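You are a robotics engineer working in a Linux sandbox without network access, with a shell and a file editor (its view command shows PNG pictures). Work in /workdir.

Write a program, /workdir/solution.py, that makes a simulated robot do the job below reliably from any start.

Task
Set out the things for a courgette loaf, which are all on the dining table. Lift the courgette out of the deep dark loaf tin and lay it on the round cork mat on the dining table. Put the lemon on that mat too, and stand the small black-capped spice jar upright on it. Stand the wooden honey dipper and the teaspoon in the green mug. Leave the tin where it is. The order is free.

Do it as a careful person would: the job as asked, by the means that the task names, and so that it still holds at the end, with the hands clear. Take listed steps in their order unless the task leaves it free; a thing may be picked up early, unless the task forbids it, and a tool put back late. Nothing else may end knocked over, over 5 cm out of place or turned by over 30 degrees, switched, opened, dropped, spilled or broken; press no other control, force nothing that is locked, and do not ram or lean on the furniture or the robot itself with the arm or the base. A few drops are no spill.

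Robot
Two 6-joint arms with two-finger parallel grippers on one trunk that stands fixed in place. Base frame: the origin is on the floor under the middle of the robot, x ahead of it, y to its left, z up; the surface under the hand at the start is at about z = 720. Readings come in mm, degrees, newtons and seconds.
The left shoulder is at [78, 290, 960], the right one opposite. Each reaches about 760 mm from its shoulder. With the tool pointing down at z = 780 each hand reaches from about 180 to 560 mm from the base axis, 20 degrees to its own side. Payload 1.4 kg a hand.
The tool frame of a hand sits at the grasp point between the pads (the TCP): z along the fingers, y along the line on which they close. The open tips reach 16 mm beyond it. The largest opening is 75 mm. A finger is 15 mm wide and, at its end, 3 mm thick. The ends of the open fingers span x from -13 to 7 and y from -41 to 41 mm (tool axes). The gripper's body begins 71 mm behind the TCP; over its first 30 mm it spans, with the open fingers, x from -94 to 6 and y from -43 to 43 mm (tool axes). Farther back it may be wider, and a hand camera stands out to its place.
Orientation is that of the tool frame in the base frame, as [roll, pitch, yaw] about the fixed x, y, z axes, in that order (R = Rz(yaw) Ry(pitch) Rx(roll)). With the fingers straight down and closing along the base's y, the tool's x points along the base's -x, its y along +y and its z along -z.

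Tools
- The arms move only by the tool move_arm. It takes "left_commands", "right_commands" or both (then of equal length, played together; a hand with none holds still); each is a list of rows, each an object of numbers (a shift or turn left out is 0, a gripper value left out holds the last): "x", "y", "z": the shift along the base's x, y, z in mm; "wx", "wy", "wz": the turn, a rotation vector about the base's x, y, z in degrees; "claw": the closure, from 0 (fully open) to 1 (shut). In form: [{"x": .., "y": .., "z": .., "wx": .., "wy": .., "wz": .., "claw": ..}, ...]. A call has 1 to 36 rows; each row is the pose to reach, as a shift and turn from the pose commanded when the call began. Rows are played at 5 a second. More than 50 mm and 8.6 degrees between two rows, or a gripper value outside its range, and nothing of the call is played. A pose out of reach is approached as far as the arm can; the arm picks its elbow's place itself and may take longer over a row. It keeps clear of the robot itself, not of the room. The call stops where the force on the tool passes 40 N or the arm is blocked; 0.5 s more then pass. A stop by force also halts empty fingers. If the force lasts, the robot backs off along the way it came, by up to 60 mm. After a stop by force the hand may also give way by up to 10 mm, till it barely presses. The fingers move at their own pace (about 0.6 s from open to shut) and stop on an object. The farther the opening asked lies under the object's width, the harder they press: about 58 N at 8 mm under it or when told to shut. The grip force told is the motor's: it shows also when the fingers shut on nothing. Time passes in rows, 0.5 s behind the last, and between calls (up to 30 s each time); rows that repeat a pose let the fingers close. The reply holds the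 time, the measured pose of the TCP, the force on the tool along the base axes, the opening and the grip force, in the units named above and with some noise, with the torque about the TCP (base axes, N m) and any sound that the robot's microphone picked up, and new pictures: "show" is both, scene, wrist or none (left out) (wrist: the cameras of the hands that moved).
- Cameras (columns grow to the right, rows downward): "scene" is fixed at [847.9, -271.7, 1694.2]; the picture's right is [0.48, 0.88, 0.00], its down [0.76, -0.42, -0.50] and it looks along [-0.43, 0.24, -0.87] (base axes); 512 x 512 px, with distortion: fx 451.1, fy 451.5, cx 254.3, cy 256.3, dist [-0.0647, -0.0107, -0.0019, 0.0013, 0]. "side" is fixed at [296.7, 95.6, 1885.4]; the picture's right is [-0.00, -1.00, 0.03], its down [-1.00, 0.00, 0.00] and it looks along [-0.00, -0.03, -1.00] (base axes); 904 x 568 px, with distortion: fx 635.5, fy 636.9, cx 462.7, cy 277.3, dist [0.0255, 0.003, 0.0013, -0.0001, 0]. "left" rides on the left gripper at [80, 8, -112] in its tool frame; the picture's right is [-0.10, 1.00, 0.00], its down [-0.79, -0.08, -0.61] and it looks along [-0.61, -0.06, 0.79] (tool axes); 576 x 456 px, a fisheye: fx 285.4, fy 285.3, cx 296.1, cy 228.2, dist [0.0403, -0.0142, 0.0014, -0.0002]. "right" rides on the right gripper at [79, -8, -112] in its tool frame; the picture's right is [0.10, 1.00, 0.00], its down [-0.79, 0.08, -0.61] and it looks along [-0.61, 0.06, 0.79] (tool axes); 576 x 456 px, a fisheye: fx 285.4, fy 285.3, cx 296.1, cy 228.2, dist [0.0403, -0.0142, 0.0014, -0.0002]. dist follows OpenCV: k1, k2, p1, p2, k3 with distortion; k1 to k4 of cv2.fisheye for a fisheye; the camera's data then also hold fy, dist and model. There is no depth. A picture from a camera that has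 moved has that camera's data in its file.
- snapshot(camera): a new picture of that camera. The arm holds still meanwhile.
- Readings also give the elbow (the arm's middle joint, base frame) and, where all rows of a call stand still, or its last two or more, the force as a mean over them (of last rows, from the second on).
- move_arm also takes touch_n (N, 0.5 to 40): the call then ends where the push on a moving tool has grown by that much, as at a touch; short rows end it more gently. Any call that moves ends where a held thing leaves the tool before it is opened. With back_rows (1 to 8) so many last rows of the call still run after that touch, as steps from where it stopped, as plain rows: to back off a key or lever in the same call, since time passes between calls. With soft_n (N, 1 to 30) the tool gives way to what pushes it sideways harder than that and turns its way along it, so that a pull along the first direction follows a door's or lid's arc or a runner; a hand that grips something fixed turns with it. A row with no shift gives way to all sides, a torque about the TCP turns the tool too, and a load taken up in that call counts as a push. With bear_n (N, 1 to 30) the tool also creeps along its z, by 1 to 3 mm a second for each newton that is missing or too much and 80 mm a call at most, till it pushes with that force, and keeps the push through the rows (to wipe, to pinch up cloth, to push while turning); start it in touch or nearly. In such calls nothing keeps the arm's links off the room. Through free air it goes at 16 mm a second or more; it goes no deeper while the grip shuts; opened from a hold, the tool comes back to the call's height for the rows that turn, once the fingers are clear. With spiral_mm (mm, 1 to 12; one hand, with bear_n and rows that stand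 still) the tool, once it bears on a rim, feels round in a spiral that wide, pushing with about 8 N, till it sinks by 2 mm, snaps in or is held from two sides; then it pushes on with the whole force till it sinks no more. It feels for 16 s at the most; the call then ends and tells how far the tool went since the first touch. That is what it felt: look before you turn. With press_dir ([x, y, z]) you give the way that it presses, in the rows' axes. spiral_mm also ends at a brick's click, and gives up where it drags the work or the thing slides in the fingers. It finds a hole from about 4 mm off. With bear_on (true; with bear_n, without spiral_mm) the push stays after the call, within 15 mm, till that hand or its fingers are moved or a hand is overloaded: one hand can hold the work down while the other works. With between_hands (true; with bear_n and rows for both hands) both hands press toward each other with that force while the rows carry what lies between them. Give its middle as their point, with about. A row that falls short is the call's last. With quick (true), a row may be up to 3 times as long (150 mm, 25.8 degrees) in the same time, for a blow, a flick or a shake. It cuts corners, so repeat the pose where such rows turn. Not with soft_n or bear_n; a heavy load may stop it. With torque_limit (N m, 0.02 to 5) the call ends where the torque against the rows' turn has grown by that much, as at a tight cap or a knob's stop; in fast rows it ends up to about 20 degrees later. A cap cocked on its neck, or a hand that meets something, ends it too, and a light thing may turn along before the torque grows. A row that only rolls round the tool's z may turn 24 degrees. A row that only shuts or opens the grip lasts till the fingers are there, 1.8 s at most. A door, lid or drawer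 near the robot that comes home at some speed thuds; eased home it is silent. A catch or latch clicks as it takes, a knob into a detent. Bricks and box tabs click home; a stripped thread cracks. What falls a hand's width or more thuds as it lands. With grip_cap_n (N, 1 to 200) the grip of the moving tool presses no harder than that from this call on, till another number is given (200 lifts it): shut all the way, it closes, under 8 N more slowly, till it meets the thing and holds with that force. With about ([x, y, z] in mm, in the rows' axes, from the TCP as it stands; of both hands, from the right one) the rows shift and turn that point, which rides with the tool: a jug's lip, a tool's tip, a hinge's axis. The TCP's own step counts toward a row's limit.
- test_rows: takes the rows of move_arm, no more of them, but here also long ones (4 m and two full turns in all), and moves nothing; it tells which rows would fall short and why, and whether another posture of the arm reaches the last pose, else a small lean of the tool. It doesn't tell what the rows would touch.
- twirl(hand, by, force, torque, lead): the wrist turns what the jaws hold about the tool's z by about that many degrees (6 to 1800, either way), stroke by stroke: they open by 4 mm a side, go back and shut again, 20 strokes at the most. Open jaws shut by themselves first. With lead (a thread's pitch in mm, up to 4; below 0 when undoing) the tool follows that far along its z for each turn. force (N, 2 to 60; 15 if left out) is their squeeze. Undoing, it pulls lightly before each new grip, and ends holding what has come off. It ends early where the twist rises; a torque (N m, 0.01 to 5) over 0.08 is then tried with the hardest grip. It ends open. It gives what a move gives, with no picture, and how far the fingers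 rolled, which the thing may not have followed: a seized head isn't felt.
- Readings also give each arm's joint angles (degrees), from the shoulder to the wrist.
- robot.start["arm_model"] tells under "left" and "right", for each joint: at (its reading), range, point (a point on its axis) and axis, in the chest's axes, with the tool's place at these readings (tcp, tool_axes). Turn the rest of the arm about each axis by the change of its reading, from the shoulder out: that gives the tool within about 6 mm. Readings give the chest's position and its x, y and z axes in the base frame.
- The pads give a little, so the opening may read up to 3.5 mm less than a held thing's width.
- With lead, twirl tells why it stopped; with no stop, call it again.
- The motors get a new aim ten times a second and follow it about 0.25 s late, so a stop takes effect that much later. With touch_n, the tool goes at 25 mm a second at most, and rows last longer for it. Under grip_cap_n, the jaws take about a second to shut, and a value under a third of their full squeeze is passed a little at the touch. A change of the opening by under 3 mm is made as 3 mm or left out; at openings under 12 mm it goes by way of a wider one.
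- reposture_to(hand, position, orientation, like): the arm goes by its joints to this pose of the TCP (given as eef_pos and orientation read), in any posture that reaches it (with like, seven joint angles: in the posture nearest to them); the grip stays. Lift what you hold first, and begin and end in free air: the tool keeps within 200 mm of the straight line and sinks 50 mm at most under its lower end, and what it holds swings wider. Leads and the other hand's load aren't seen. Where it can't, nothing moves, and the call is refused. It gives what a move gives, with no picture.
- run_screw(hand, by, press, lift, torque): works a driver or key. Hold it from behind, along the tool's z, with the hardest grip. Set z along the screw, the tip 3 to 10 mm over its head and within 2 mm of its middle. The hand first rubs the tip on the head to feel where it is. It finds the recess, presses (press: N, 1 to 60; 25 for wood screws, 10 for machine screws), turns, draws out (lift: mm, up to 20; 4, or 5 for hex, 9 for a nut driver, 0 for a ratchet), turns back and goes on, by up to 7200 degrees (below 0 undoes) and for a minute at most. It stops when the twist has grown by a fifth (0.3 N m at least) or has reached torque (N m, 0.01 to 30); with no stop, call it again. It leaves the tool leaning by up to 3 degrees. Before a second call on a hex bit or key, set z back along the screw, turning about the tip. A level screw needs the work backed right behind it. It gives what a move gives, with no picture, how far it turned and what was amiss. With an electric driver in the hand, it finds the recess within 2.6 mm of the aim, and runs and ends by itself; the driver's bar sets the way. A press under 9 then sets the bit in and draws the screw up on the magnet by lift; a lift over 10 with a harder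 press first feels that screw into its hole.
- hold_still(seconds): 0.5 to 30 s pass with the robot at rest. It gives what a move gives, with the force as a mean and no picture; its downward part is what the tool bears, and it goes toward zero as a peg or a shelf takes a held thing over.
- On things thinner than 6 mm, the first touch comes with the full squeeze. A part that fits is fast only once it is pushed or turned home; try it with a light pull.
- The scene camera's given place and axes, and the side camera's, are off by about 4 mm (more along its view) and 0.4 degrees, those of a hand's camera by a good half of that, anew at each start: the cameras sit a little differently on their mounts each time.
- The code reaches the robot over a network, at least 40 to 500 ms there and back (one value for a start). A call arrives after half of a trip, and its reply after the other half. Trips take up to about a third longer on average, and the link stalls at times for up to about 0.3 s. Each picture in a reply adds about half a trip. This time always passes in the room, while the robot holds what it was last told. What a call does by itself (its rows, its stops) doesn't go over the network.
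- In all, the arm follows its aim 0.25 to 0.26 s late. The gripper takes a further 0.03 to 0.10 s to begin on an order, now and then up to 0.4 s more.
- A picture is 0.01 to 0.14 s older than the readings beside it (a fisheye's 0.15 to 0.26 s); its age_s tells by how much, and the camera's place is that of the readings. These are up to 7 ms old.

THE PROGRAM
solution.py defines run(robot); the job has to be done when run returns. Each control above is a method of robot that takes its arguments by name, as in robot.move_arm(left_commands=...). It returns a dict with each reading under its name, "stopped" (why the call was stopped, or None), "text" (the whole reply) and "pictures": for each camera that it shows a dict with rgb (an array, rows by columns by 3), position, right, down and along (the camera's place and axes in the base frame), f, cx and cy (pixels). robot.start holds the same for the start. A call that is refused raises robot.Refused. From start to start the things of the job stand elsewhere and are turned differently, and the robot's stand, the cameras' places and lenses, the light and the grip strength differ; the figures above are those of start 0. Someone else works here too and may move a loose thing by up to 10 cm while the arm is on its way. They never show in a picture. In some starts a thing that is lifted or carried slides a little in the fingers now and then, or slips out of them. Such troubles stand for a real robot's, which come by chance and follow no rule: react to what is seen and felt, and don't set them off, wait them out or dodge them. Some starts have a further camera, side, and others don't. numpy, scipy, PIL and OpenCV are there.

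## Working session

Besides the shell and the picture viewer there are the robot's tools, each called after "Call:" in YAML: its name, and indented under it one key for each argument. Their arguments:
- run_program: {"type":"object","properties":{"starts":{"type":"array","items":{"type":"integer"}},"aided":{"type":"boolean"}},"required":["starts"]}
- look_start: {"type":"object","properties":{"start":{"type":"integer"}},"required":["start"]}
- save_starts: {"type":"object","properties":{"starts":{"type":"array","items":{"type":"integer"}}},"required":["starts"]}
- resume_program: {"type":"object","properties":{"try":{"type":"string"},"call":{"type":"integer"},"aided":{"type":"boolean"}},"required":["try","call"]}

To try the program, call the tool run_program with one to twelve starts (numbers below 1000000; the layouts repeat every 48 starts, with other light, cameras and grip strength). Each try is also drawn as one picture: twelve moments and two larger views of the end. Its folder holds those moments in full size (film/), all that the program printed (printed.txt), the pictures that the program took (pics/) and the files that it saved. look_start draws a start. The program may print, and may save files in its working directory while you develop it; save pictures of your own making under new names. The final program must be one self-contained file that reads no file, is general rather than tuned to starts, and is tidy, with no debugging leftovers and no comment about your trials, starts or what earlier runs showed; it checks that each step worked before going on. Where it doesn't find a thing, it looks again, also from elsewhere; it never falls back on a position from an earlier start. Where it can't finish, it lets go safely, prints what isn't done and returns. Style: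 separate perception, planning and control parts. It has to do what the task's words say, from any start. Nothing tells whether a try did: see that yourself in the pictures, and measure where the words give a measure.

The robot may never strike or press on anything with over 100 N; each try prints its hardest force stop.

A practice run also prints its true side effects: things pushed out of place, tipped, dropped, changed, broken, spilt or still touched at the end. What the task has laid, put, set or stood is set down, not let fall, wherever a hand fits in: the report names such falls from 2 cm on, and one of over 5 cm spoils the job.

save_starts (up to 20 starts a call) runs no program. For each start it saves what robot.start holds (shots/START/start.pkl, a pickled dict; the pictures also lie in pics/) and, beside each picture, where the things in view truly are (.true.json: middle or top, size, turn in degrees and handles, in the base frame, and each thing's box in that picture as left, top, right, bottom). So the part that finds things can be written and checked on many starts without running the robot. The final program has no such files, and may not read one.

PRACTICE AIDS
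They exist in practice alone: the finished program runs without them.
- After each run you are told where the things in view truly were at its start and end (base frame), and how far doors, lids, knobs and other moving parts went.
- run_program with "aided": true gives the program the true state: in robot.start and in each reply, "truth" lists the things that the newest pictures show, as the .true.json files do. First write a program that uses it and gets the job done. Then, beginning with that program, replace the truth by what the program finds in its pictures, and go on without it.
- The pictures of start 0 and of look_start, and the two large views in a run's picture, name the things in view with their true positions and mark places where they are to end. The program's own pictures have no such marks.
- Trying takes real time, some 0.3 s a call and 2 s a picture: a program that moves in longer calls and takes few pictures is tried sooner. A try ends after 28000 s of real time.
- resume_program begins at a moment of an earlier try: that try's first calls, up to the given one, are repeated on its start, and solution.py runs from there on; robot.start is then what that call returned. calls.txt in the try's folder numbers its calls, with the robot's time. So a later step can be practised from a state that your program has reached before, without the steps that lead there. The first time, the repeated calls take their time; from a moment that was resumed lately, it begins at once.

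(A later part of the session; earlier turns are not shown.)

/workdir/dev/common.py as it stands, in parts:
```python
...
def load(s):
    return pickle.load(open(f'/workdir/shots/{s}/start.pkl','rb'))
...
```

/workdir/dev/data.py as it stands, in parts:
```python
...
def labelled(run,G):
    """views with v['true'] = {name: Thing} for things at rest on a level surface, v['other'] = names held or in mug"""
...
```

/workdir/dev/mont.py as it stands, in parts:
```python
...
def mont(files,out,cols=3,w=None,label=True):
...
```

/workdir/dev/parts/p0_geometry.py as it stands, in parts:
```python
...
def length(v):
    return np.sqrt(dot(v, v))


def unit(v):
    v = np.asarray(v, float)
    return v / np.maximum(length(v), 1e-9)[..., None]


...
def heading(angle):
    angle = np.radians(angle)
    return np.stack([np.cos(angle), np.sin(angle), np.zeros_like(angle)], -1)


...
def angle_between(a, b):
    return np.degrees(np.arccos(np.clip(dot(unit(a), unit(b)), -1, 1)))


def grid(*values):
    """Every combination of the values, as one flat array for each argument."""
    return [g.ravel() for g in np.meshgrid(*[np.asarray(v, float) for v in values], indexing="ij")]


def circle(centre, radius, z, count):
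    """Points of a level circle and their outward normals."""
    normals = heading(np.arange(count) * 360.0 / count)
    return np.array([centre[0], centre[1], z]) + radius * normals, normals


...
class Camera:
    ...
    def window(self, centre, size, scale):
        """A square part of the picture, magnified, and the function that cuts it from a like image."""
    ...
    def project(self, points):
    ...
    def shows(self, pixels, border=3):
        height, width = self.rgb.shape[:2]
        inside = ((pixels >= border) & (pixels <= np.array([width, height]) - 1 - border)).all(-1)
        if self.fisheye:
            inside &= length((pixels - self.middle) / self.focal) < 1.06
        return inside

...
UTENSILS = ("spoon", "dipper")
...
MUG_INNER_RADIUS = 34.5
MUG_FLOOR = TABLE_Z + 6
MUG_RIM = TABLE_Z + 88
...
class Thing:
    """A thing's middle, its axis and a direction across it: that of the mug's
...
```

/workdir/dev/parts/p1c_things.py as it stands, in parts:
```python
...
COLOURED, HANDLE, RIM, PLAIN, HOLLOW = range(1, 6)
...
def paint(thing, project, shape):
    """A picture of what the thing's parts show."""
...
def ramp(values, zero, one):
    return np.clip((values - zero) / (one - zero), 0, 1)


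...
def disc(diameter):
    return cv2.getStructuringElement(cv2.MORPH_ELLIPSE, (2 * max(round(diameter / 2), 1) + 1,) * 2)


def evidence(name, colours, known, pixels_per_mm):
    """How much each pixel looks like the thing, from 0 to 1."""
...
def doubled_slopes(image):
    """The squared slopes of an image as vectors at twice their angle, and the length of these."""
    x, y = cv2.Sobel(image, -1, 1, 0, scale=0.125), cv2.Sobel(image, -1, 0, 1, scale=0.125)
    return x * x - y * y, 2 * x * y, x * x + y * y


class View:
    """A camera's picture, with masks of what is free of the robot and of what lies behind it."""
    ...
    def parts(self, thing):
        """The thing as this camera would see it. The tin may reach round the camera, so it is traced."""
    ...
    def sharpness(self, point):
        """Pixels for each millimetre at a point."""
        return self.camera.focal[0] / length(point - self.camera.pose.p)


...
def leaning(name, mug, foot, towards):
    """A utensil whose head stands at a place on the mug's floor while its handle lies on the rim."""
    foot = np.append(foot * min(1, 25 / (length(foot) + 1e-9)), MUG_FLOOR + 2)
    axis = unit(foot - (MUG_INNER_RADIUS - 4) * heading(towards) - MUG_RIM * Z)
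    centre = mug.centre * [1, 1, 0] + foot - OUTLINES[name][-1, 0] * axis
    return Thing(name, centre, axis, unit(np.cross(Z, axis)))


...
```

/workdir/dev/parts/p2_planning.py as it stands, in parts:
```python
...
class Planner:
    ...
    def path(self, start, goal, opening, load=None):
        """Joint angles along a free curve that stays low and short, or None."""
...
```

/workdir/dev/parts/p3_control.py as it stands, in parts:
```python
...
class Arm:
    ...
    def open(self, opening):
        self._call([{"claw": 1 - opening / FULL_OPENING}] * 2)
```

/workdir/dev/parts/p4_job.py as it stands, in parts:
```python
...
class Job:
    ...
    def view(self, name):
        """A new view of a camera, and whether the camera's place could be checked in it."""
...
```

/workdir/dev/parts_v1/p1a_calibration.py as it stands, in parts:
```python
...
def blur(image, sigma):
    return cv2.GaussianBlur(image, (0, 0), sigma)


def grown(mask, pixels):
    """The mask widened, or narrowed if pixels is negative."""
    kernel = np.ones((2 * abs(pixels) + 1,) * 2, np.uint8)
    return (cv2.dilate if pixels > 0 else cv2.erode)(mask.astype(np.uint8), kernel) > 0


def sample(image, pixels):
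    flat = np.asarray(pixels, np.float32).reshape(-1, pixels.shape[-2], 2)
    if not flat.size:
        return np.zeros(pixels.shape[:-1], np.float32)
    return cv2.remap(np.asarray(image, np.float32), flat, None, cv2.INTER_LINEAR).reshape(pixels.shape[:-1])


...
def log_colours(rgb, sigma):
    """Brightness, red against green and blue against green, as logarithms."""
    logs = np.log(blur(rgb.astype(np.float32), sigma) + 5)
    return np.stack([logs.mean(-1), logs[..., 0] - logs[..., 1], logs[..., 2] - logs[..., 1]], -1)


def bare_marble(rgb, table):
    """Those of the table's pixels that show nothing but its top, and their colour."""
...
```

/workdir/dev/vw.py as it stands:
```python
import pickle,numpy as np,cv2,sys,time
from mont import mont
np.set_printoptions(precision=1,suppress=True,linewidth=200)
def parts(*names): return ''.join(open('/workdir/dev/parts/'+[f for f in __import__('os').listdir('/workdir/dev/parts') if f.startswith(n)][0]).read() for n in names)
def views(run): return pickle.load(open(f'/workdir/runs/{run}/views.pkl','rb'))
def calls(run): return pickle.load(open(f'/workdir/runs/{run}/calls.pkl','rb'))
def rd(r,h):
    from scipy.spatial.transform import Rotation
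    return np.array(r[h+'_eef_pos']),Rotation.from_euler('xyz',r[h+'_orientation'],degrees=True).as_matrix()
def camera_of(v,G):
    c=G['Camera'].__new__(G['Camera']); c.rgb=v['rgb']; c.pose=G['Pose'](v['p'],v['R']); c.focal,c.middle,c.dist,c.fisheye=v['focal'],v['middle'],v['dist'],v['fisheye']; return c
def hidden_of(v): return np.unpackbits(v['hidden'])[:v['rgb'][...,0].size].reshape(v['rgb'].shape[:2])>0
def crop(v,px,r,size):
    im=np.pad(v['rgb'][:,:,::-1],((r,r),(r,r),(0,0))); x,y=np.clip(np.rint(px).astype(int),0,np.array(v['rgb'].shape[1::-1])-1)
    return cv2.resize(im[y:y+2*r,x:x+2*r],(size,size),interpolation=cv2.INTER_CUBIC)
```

View /workdir/dev/a.png

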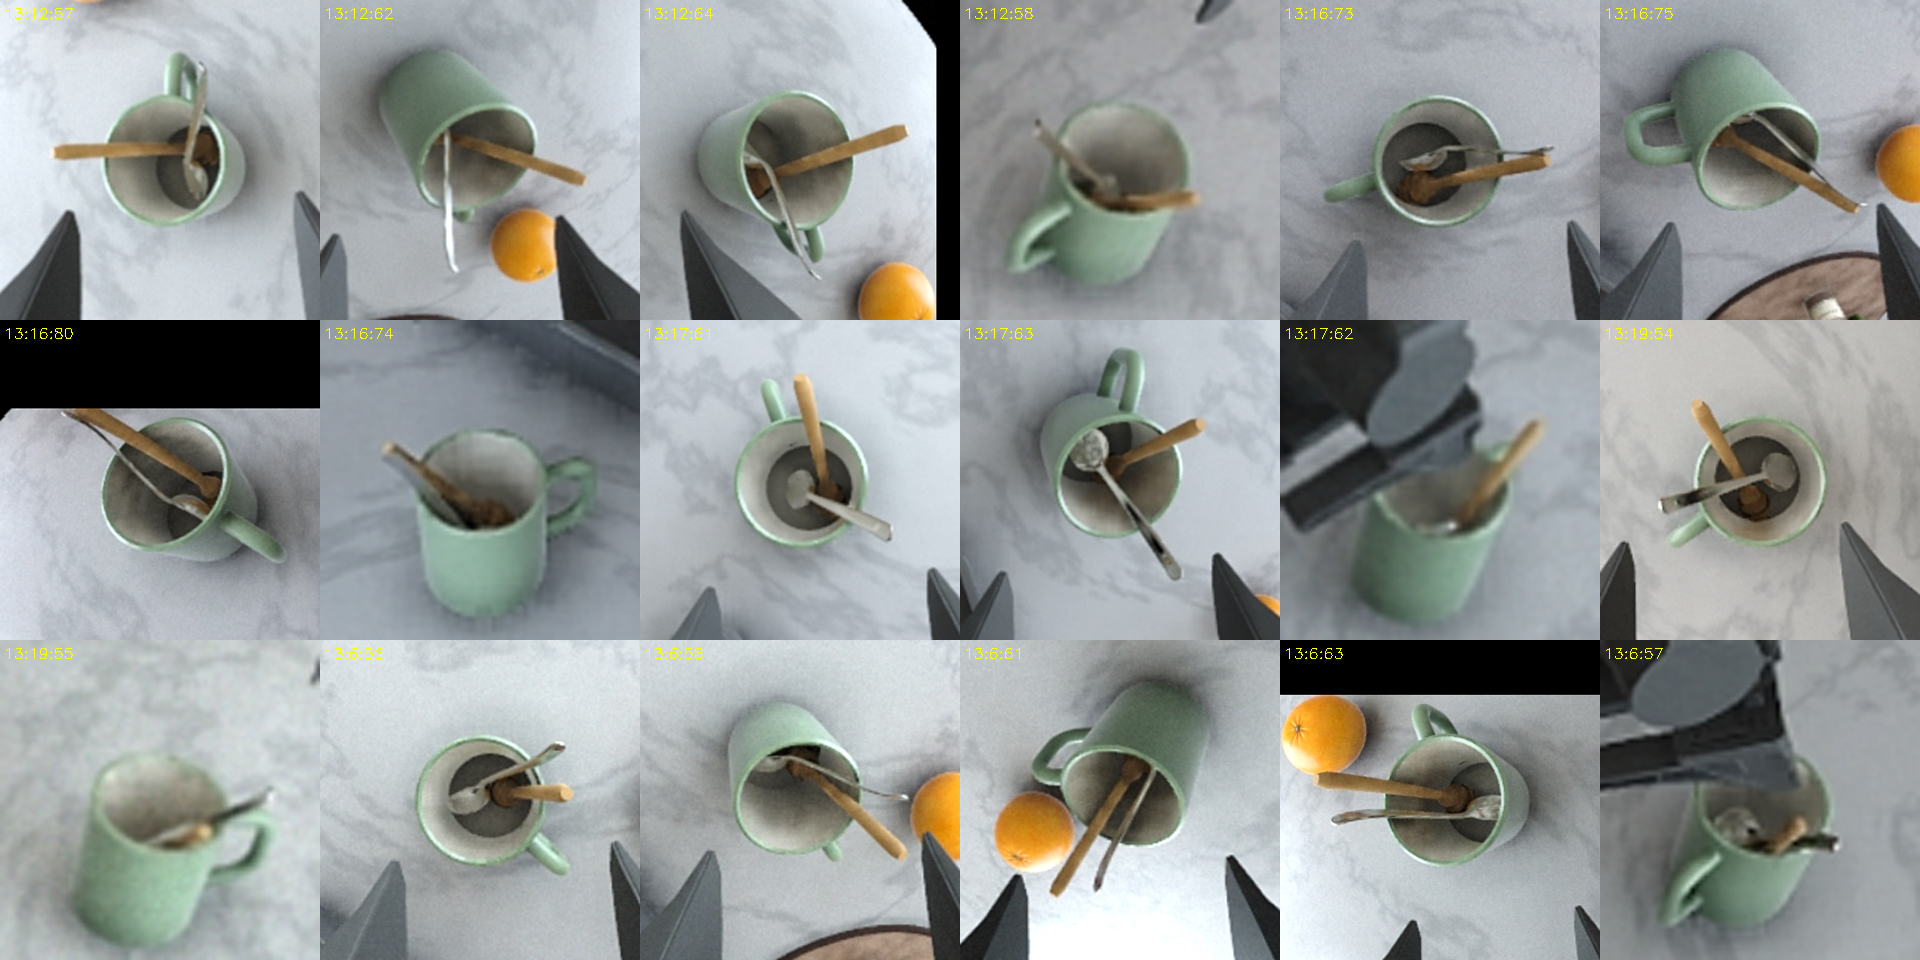

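```bash
cd /workdir/dev; cat > t58.py <<'E'
# cache close views of the mug
from data import *
exec(parts('p0','p1a','p1b','p1c_th'))
cases=[]
for d in sorted(glob.glob('/workdir/runs/01[0134]_*')):
    run=os.path.basename(d)
    if not os.path.exists(d+'/views.pkl'): continue
    V=labelled(run,globals()); n={}
    for i,v in enumerate(V):
        if v['name']=='scene' or 'mug' not in v['true'] or v['held']: continue
        mug=Thing(**v['things']['mug']) if 'mug' in v['things'] else v['true']['mug']; ray=mug.centre+44*Z-v['p']
        if length(ray)>400 or not v['cam'].shows(v['cam'].project(mug.centre+44*Z),20) or ray[2]>-60: continue
        inside=tuple(k for k in UTENSILS if k in v['other'] and v['other'][k][1]['foot_top_z'][1]>800)
        n[inside]=n.get(inside,0)+1
        if n[inside]>(12 if inside else 4): continue
        cases.append(dict(tag=f"{run[1:3]}:{run.split('start')[1]}:{i}",v={k:v[k] for k in ('name','rgb','p','R','focal','middle','dist','fisheye','hidden','mat','table')},mug=vars(mug),inside={k:v['other'][k] for k in inside}))
print(len(cases)); pickle.dump(cases,open('mugs.pkl','wb'))
E
python3 t58.py
cat > t59.py <<'E'
from data import *
exec(parts('p0','p1a','p1b','p1c_th'))
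cv2.setNumThreads(1)
class Cal:
    v=None
    def part(s,k): return s.v[k]
    def edge_room(s,xy): return s.v['table'][2]-length(xy-s.v['table'][:2])
exec(open('inmug.py').read())
cases=pickle.load(open('mugs.pkl','rb')); R=[]; ims=[]
for c in cases:
    v=c['v']; cal=Cal(); cal.v=v; cam=camera_of(v,globals()); view=View(v['name'],cam,hidden_of(v),cal); view.white=bare_marble(v['rgb'],view.marble)[1]; mug=Thing(**c['mug'])
    ray=mug.centre+44*Z-v['p']
    for name in UTENSILS:
        t0=time.time(); s,th=seen_in_mug(name,mug,view); dt=time.time()-t0
        e=length((th.centre-c['inside'][name][0])) if name in c['inside'] else -1
        R.append((name,name in c['inside'],s,c['tag'],length(ray),angle_between(ray,-Z),e,len(c['inside']),th,c))
print(dt)
for name in UTENSILS:
    for inside in (True,False):
        S=sorted([r for r in R if r[0]==name and r[1]==inside and r[5]<50],key=lambda r:r[2]*(1 if inside else -1))
        print(name,inside,len(S),'pct',np.percentile([r[2] for r in S],[0,10,25,50,75,90,100]))
        print('   ',*['%s %.0f(d%.0f s%.0f e%.0f)'%(r[3],r[2],r[4],r[5],r[6]) for r in S[:8]])
        if inside: print('    near top views',*['%.0f/e%.0f'%(r[2],r[6]) for r in S if r[5]<22 and r[4]<280])
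        for r in S[:6]:
            v=r[9]['v']; cam=camera_of(v,globals()); mug=Thing(**r[9]['mug']); cc=mug.centre+44*Z; rad=int(95*cam.focal[0]/length(cc-v['p'])); px=cam.project(cc)
            im=np.clip(crop(v,px,rad,320)*1.2,0,255).astype(np.uint8)
            for s_ in (-66,-40,-15,15):
                q=(cam.project(r[8].centre+s_*r[8].axis)-np.rint(px)+rad+.5)*160/rad; cv2.circle(im,(int(q[0]),int(q[1])),2,(0,0,255),-1)
            cv2.putText(im,'%s %s %s %.0f'%(r[3],name,inside,r[2]),(3,18),0,.5,(0,255,255),1); ims.append(im)
mont(ims,'a.png',6,320)
E
cat > inmug.py <<'E'
def seen_in_mug(name, mug, view):
    """How many millimetres of a utensil's handle show as a thin line across the mug's mouth, and its pose."""
    mouth = mug.centre * [1, 1, 0] + MUG_RIM * Z
    camera, cut = view.camera.window(view.camera.project(mouth), 220, 1.1 / view.sharpness(mouth))
    body = paint(mug, camera.project, camera.rgb.shape)
    known = cut(view.table)
    colours = log_colours(camera.rgb, 0.8) - view.white.astype(np.float32)
    likeness = evidence(name, colours, known, 1.1)
    if name == "spoon":
        likeness = likeness * ~grown(evidence("dipper", colours, known, 1.1) > 0.5, 1) * (body != COLOURED)
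    likeness = blur((likeness * known).astype(np.float32), 1.0)
    towards, out, aside = grid(np.arange(0, 360, 3), [-25, -15, -5, 5], np.arange(-20, 21, 5))
    feet = out[:, None] * heading(towards) + aside[:, None] * heading(towards + 90)
    usable = length(feet) < 27
    feet, towards = feet[usable] + mug.centre * [1, 1, 0] + (MUG_FLOOR + 2) * Z, towards[usable]
    axes = unit(feet - mouth - (MUG_INNER_RADIUS - 4) * heading(towards))
    points = feet[:, None] - np.linspace(55, 140, 24)[:, None] * axes[:, None]
    pixels = camera.project(points)
    steps = np.gradient(pixels, axis=1)
    sides = 9 * unit(steps[..., ::-1]) * [1, -1]
    ridge = sample(likeness, pixels) - np.maximum(sample(likeness, pixels + sides), sample(likeness, pixels - sides))
    shown = ((np.maximum(ridge, 0) - 0.1) * length(steps)).sum(-1) / 1.1
    best = shown.argmax()
    return shown[best], Thing(name, feet[best] - 70 * axes[best], axes[best], unit(np.cross(Z, axes[best])))
E
python3 t59.py
```

```text
166
0.012333154678344727
spoon True 36 pct [-0.6 10.5 14.5 18.6 27.3 31.4 55.4]
    13:6:65 -1(d243 s44 e28) 10:11:56 5(d208 s14 e26) 10:2:60 6(d349 s45 e27) 10:4:56 8(d243 s7 e29) 13:6:56 13(d252 s6 e15) 13:6:95 13(d193 s25 e15) 13:12:57 13(d253 s20 e14) 13:6:93 14(d241 s46 e7)
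    near top views 5/e26 8/e29 13/e15 13/e14 15/e2 16/e19 17/e12 17/e6 19/e6 19/e14 21/e3 24/e5 24/e4 25/e9
spoon False 64 pct [-2.  -1.3 -0.8  5.8  8.3 12.8 22.5]
    11:19:1 22(d280 s30 e-1) 11:18:5 20(d332 s41 e-1) 11:3:5 16(d350 s48 e-1) 11:18:1 15(d302 s33 e-1) 11:15:5 14(d316 s36 e-1) 10:12:1 14(d292 s30 e-1) 11:22:1 13(d271 s19 e-1) 10:5:3 12(d360 s48 e-1)
dipper True 47 pct [-1.3 25.2 37.8 44.4 49.9 56.1 65.7]
    13:17:50 -1(d285 s47 e31) 13:6:65 -1(d243 s44 e31) 10:2:60 17(d349 s45 e29) 10:4:56 17(d243 s7 e4) 13:16:64 23(d121 s25 e11) 13:6:56 27(d252 s6 e2) 13:17:63 30(d246 s27 e3) 13:6:88 30(d250 s4 e2)
    near top views 17/e4 27/e2 30/e2 32/e8 36/e5 38/e5 39/e5 41/e7 44/e9 45/e4 45/e7 45/e4 46/e4 46/e7 47/e4 48/e7 50/e4 50/e4 51/e7 51/e4 52/e7 60/e6
dipper False 53 pct [-3.  -2.  -1.4 -0.9 -0.1  0.1  1.3]
    10:4:1 1(d285 s29 e-1) 11:6:3 1(d326 s42 e-1) 11:15:5 1(d316 s36 e-1) 13:6:5 1(d302 s34 e-1) 13:12:1 0(d283 s27 e-1) 11:15:1 0(d295 s30 e-1) 13:16:1 0(d278 s25 e-1) 11:16:1 0(d277 s25 e-1)
```

View /workdir/dev/a.png

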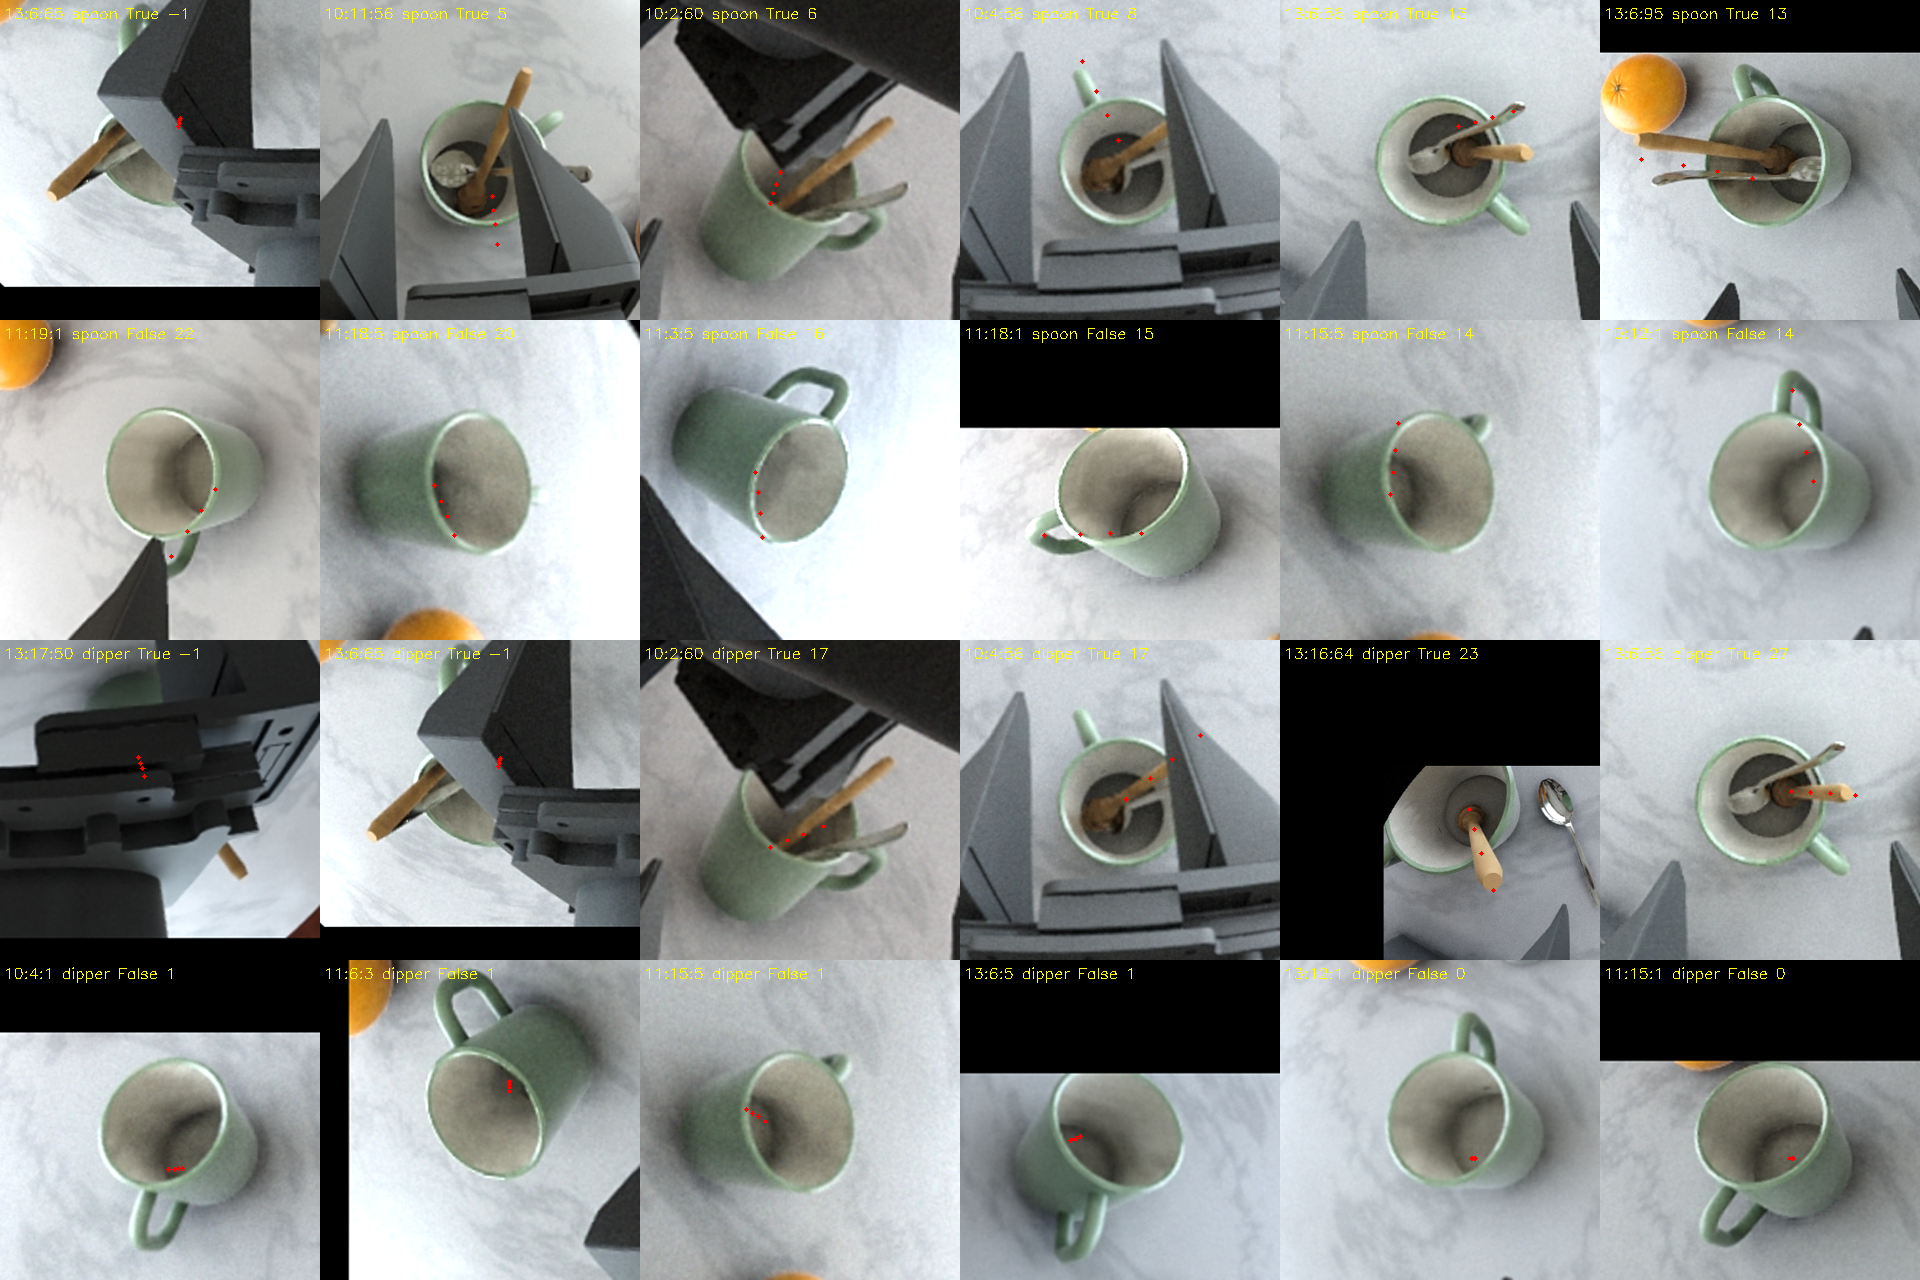

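```bash
cd /workdir/dev; cat > inmug.py <<'E'
def seen_in_mug(name, mug, view):
    """How many millimetres of a utensil's handle show as a thin line across the mug's mouth, and its pose."""
    mouth = mug.centre * [1, 1, 0] + MUG_RIM * Z
    camera, cut = view.camera.window(view.camera.project(mouth), 200, 1 / view.sharpness(mouth))
    known = cut(view.free)
    colours = log_colours(camera.rgb, 0.8) - view.white.astype(np.float32)
    likeness = evidence("dipper", colours, known, 1.0)
    if name == "spoon":
        known &= ~grown(likeness > 0.5, 2) & ~grown(paint(mug, camera.project, known.shape) == COLOURED, 2)
        likeness = ramp(blur(np.sqrt(doubled_slopes(colours[..., 0])[2]) * known, 1.5), 0.01, 0.05)
    likeness = (likeness * known).astype(np.float32)
    towards, out, aside = grid(np.arange(0, 360, 3), [-25, -15, -5, 5], np.arange(-20, 21, 5))
    feet = out[:, None] * heading(towards) + aside[:, None] * heading(towards + 90)
    usable = length(feet) < 27
    feet, towards = feet[usable] + mug.centre * [1, 1, 0] + (MUG_FLOOR + 2) * Z, towards[usable]
    axes = unit(feet - mouth - (MUG_INNER_RADIUS - 4) * heading(towards))
    pixels = camera.project(feet[:, None] - np.linspace(50, 140, 24)[:, None] * axes[:, None])
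    steps = np.gradient(pixels, axis=1)
    sides = 10 * unit(steps[..., ::-1]) * [1, -1]
    ridge = sample(likeness, pixels) - (sample(likeness, pixels + sides) + sample(likeness, pixels - sides)) / 2
    if name == "spoon":
        cosine, sine, square = (sample(blur(part * known, 2.0), pixels) for part in doubled_slopes(colours[..., 0]))
        x, y = np.moveaxis(unit(sides), -1, 0)
        ridge *= np.maximum((cosine * (x * x - y * y) + sine * 2 * x * y) / (square + 1e-5), 0) ** 2
    shown = ((ridge - 0.1) * length(steps)).sum(-1)
    best = shown.argmax()
    return shown[best], Thing(name, feet[best] - 70 * axes[best], axes[best], unit(np.cross(Z, axes[best])))
E
sed -i 's/and r\[5\]<50\]/and r[5]<35 and r[4]<330]/' t59.py; python3 t59.py
```

```text
0.012140035629272461
spoon True 25 pct [ 2.1  2.9  4.7 12.2 16.6 28.8 38.8]
    13:12:89 2(d253 s19 e24) 10:11:56 3(d208 s14 e18) 10:4:56 3(d243 s7 e4) 13:12:96 3(d213 s31 e31) 13:12:121 4(d252 s20 e25) 13:12:57 4(d253 s20 e9) 13:6:56 5(d252 s6 e19) 13:17:61 5(d254 s6 e13)
    near top views 2/e24 3/e18 3/e4 4/e25 4/e9 5/e19 5/e13 5/e4 7/e15 9/e18 14/e2 17/e6 18/e6 29/e6
spoon False 35 pct [-3.1 -2.6 -0.8  1.3  3.1  7.4 12.7]
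    10:1:48 13(d253 s21 e-1) 10:11:1 12(d280 s27 e-1) 11:19:1 10(d280 s30 e-1) 10:2:1 8(d270 s21 e-1) 10:12:1 6(d292 s30 e-1) 11:18:1 6(d302 s33 e-1) 11:22:1 5(d271 s19 e-1) 13:16:1 4(d278 s25 e-1)
dipper True 35 pct [25.8 41.7 46.  56.3 59.6 67.2 69.3]
    10:4:56 26(d243 s7 e4) 13:6:56 35(d252 s6 e12) 13:6:88 38(d250 s4 e12) 13:17:63 41(d246 s27 e4) 13:6:43 42(d253 s7 e5) 13:16:64 42(d121 s25 e11) 13:19:43 45(d248 s5 e5) 10:11:56 45(d208 s14 e9)
    near top views 26/e4 35/e12 38/e12 42/e5 45/e5 45/e9 46/e5 46/e7 50/e4 54/e7 54/e4 55/e9 55/e4 55/e4 56/e9 57/e11 58/e5 59/e7 59/e7 60/e6 61/e10 69/e6
dipper False 25 pct [-2.9 -2.3 -0.9 -0.1  0.   0.6  2.3]
    10:4:1 2(d285 s29 e-1) 13:6:5 1(d302 s34 e-1) 10:12:1 1(d292 s30 e-1) 11:15:1 1(d295 s30 e-1) 13:12:1 1(d283 s27 e-1) 11:6:5 0(d303 s34 e-1) 11:16:1 0(d277 s25 e-1) 13:16:1 0(d278 s25 e-1)
```

View /workdir/dev/a.png

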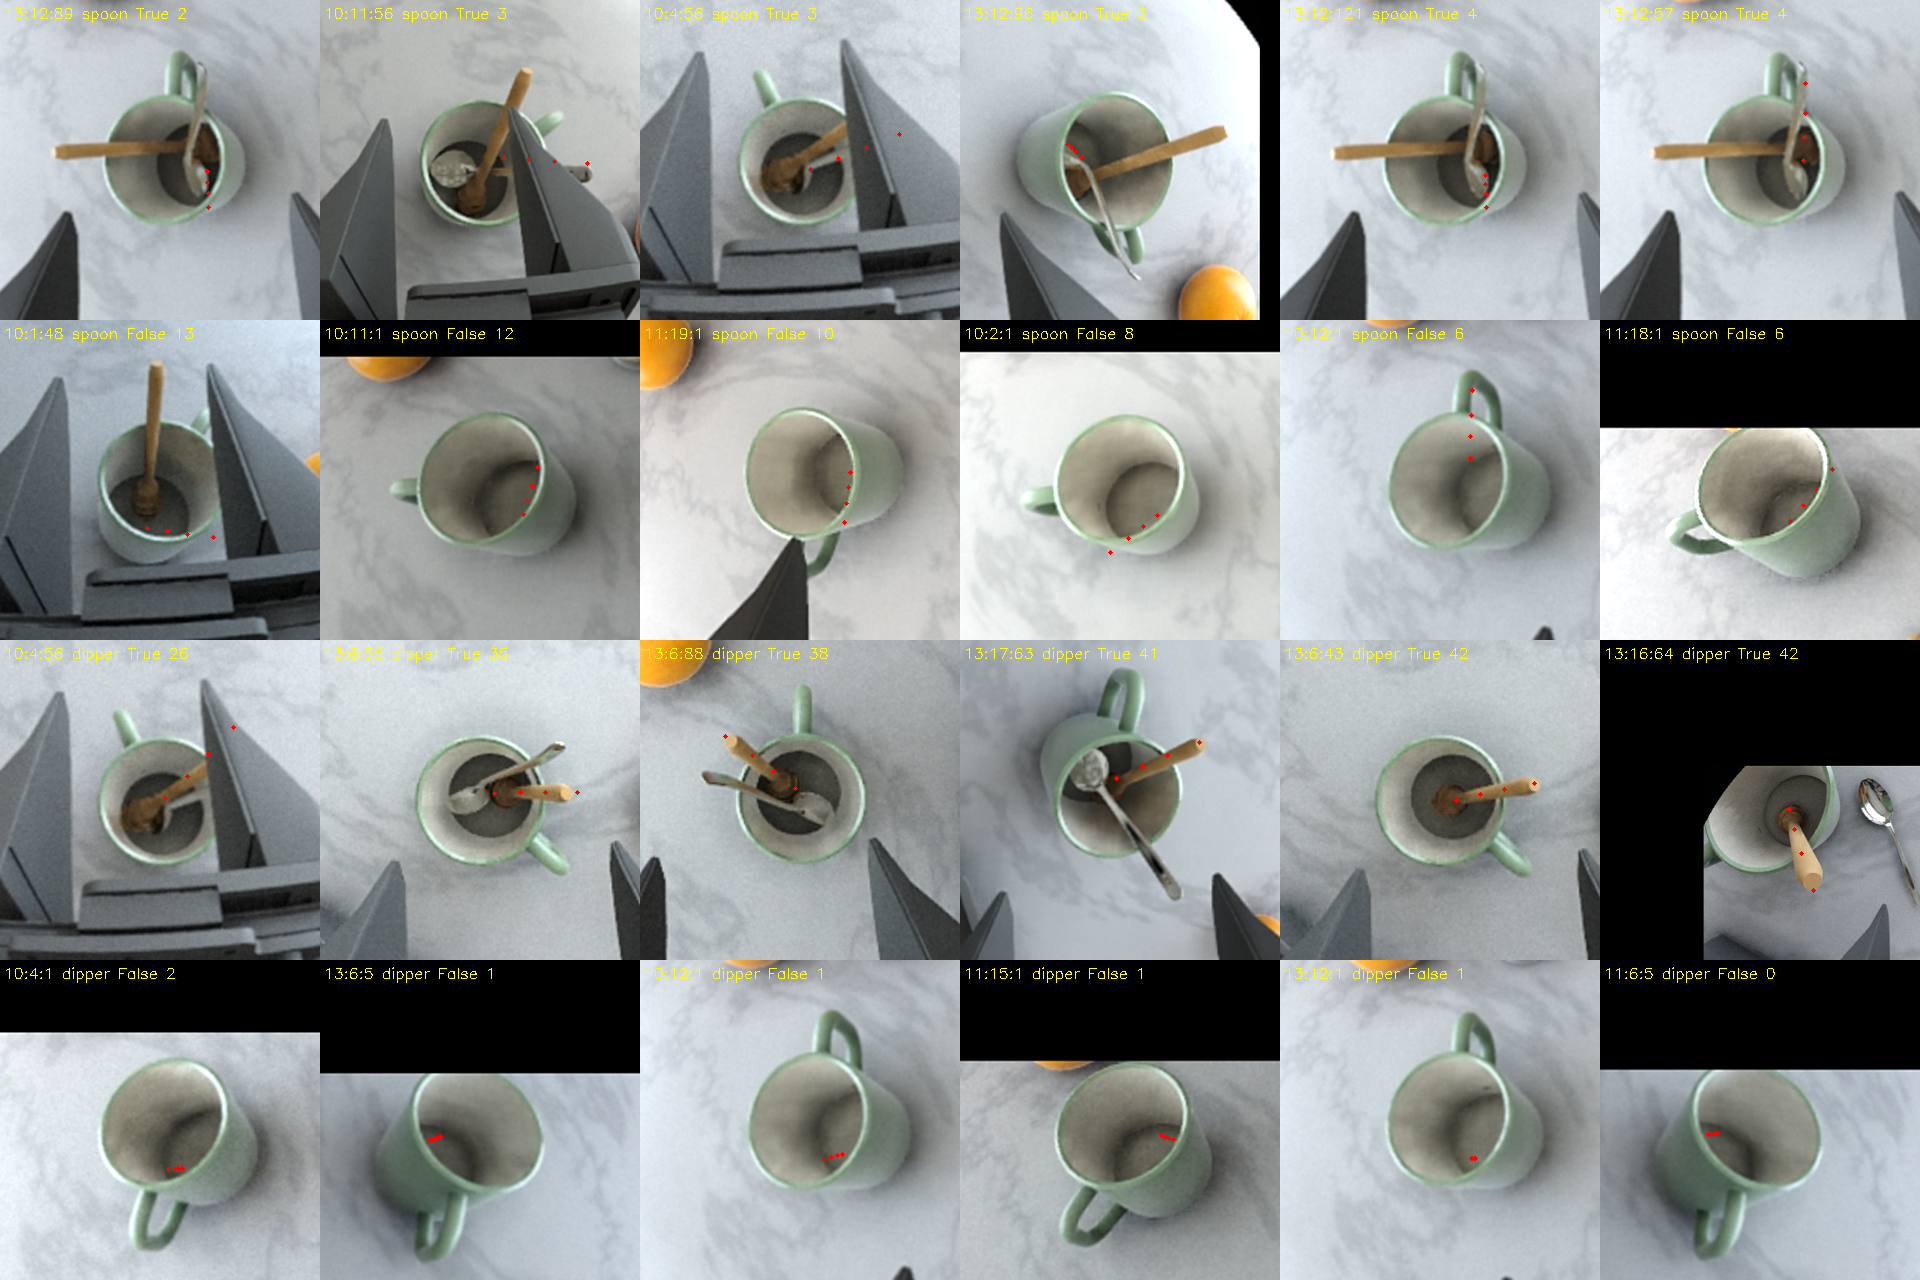

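```bash
cd /workdir/dev; cat > inmug.py <<'E'
def seen_in_mug(name, mug, view):
    """How many millimetres of a utensil's handle show as a thin line across the mug's rim, and its pose."""
    mouth = mug.centre * [1, 1, 0] + MUG_RIM * Z
    camera, cut = view.camera.window(view.camera.project(mouth), 200, 1 / view.sharpness(mouth))
    known = cut(view.free)
    colours = log_colours(camera.rgb, 0.8) - view.white.astype(np.float32)
    likeness = evidence("dipper", colours, known, 1.0)
    if name == "spoon":
        others = np.maximum(likeness, evidence("mug", colours, known, 1.0))
        likeness = evidence(name, colours, known, 1.2) * ~grown(others > 0.5, 1)
    likeness = cv2.dilate((likeness * known).astype(np.float32), disc(2))
    towards, skew = grid(np.arange(0, 360, 3), np.arange(-45, 46, 5))
    steps = np.append(np.arange(-30, -3, 2), np.arange(8, 37, 2))
    line = mouth + (MUG_INNER_RADIUS - 1) * heading(towards)[:, None] + steps[:, None] * heading(towards + skew)[:, None]
    on, left, right = (sample(likeness, camera.project(line + side * heading(towards + skew + 90)[:, None])) for side in (0, -9, 9))
    ridge = 2 * np.maximum(on - np.maximum(left, right) * K[0] - (left + right) / 2 * K[1], 0)
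    inner, outer = ridge[:, steps < 0].sum(-1), ridge[:, steps > 0].sum(-1)
    shown = 2 * np.sqrt(inner * outer) if K[2] else inner + outer
    best = shown.argmax()
    return shown[best], leaning(name, mug, -15 * heading(towards[best] + 2 * skew[best])[:2], towards[best])
import os
K=eval(os.environ.get('K','(0,1,1)'))
E
for k in "(0,1,1)" "(0,1,0)" "(1,0,1)"; do K=$k python3 t59.py | head -7 | tail -6 | cut -c1-250; done; K="(0,1,1)" python3 t59.py | tail -5 | cut -c1-250
```

```text
spoon True 25 pct [10.6 20.4 25.3 32.  39.1 42.2 53.7]
    10:4:56 11(d243 s7 e16) 13:12:121 19(d252 s20 e29) 10:11:56 20(d208 s14 e37) 13:12:89 21(d253 s19 e29) 13:12:57 21(d253 s20 e7) 10:9:58 24(d217 s21 e5) 11:22:54 25(d232 s27 e4) 13:6:56 27(d252 s6 e9)
    near top views 11/e16 19/e29 20/e37 21/e29 21/e7 24/e5 27/e9 30/e35 31/e8 32/e3 35/e4 37/e10 39/e10 39/e5
spoon False 35 pct [ 2.1 15.1 19.  21.6 23.5 26.5 40.7]
    11:15:1 41(d295 s30 e-1) 10:4:1 37(d285 s29 e-1) 13:16:64 28(d121 s25 e-1) 10:11:1 27(d280 s27 e-1) 13:16:62 26(d253 s19 e-1) 13:6:45 25(d241 s28 e-1) 13:16:57 24(d247 s9 e-1) 10:1:48 24(d253 s21 e-1)
dipper True 35 pct [ 0.  32.6 38.6 50.8 52.5 54.3 57.1]
spoon True 25 pct [20.5 22.3 28.3 34.8 39.1 42.2 53.7]
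    13:12:121 20(d252 s20 e19) 10:4:56 21(d243 s7 e38) 13:12:89 21(d253 s19 e29) 13:12:57 24(d253 s20 e6) 10:11:56 25(d208 s14 e26) 13:6:56 27(d252 s6 e9) 10:9:58 28(d217 s21 e4) 13:6:95 28(d193 s25 e32)
    near top views 20/e19 21/e38 21/e29 24/e6 25/e26 27/e9 28/e4 31/e35 32/e3 35/e8 36/e4 37/e10 39/e10 39/e5
spoon False 35 pct [18.  19.8 22.6 24.6 26.3 28.  41. ]
    11:15:1 41(d295 s30 e-1) 10:4:1 38(d285 s29 e-1) 13:16:64 28(d121 s25 e-1) 10:9:1 28(d261 s18 e-1) 10:11:1 28(d280 s27 e-1) 13:12:1 28(d283 s27 e-1) 11:18:1 27(d302 s33 e-1) 10:2:1 27(d270 s21 e-1)
dipper True 35 pct [26.6 33.8 40.7 51.1 52.7 54.4 57.2]
spoon True 25 pct [ 8.5 16.  19.3 26.1 33.6 35.  51.4]
    10:4:56 9(d243 s7 e16) 10:11:56 13(d208 s14 e31) 13:12:121 16(d252 s20 e6) 13:12:89 16(d253 s19 e8) 10:9:58 17(d217 s21 e5) 11:22:54 19(d232 s27 e6) 13:12:57 19(d253 s20 e7) 13:6:56 20(d252 s6 e11)
    near top views 9/e16 13/e31 16/e6 16/e8 17/e5 19/e7 20/e11 24/e8 26/e14 26/e3 27/e2 30/e5 34/e10 34/e10
spoon False 35 pct [ 1.5 13.8 16.7 18.  20.2 22.9 39.6]
    11:15:1 40(d295 s30 e-1) 10:4:1 34(d285 s29 e-1) 13:6:45 24(d241 s28 e-1) 10:1:48 23(d253 s21 e-1) 10:11:1 22(d280 s27 e-1) 13:16:62 22(d253 s19 e-1) 13:6:5 22(d302 s34 e-1) 11:22:1 21(d271 s19 e-1)
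dipper True 35 pct [ 0.  24.9 33.2 45.2 50.5 53.5 56.9]
dipper True 35 pct [ 0.  32.6 38.6 50.8 52.5 54.3 57.1]
    10:4:56 0(d243 s7 e15) 13:6:56 27(d252 s6 e6) 13:16:64 32(d121 s25 e6) 13:6:45 32(d241 s28 e3) 13:6:88 33(d250 s4 e6) 13:6:43 35(d253 s7 e3) 13:6:95 38(d193 s25 e6) 13:6:63 38(d189 s25 e6)
    near top views 0/e15 27/e6 33/e6 35/e3 39/e6 40/e6 43/e4 46/e10 50/e14 51/e4 51/e12 51/e4 51/e9 51/e5 52/e10 53/e3 53/e9 54/e8 54/e9 54/e7 55/e9 57/e7
dipper False 25 pct [0.  0.  0.  0.  0.  0.  8.3]
    11:15:1 8(d295 s30 e-1) 11:20:1 1(d287 s33 e-1) 10:11:1 0(d280 s27 e-1) 10:12:1 0(d292 s30 e-1) 10:2:1 0(d270 s21 e-1) 10:4:1 0(d285 s29 e-1) 10:8:1 0(d299 s31 e-1) 10:9:1 0(d261 s18 e-1)
```

```bash
cd /workdir/dev; cat > t60.py <<'E'
exec(open('t59.py').read().split('cases=')[0])
cases={c['tag']:c for c in pickle.load(open('mugs.pkl','rb'))}; ims=[]
for tag in sys.argv[1:]:
    c=cases[tag]; v=c['v']; cal=Cal(); cal.v=v; cam=camera_of(v,globals()); view=View(v['name'],cam,hidden_of(v),cal); view.white=bare_marble(v['rgb'],view.marble)[1]; mug=Thing(**c['mug'])
    mouth = mug.centre * [1, 1, 0] + MUG_RIM * Z
    camera, cut = view.camera.window(view.camera.project(mouth), 200, 1 / view.sharpness(mouth))
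    known = cut(view.free); colours = log_colours(camera.rgb, 0.8) - view.white.astype(np.float32)
    e=np.dstack([evidence(n,colours,known,1.2)*known for n in ('spoon','mug','dipper')])
    g=np.sqrt(doubled_slopes(colours[...,0])[2]); g=np.dstack([np.clip(g/0.1,0,1)*known]*3)
    ims.append(cv2.resize(np.hstack([camera.rgb[:,:,::-1],(255*e).astype(np.uint8),(255*g).astype(np.uint8)]),None,fx=1.6,fy=1.6))
mont(ims,'a.png',2,960)
E
python3 t60.py 13:12:57 13:6:56 13:17:61 13:19:54 13:16:73 13:16:57 13:6:45 11:15:1
```

```text
(no output)
```

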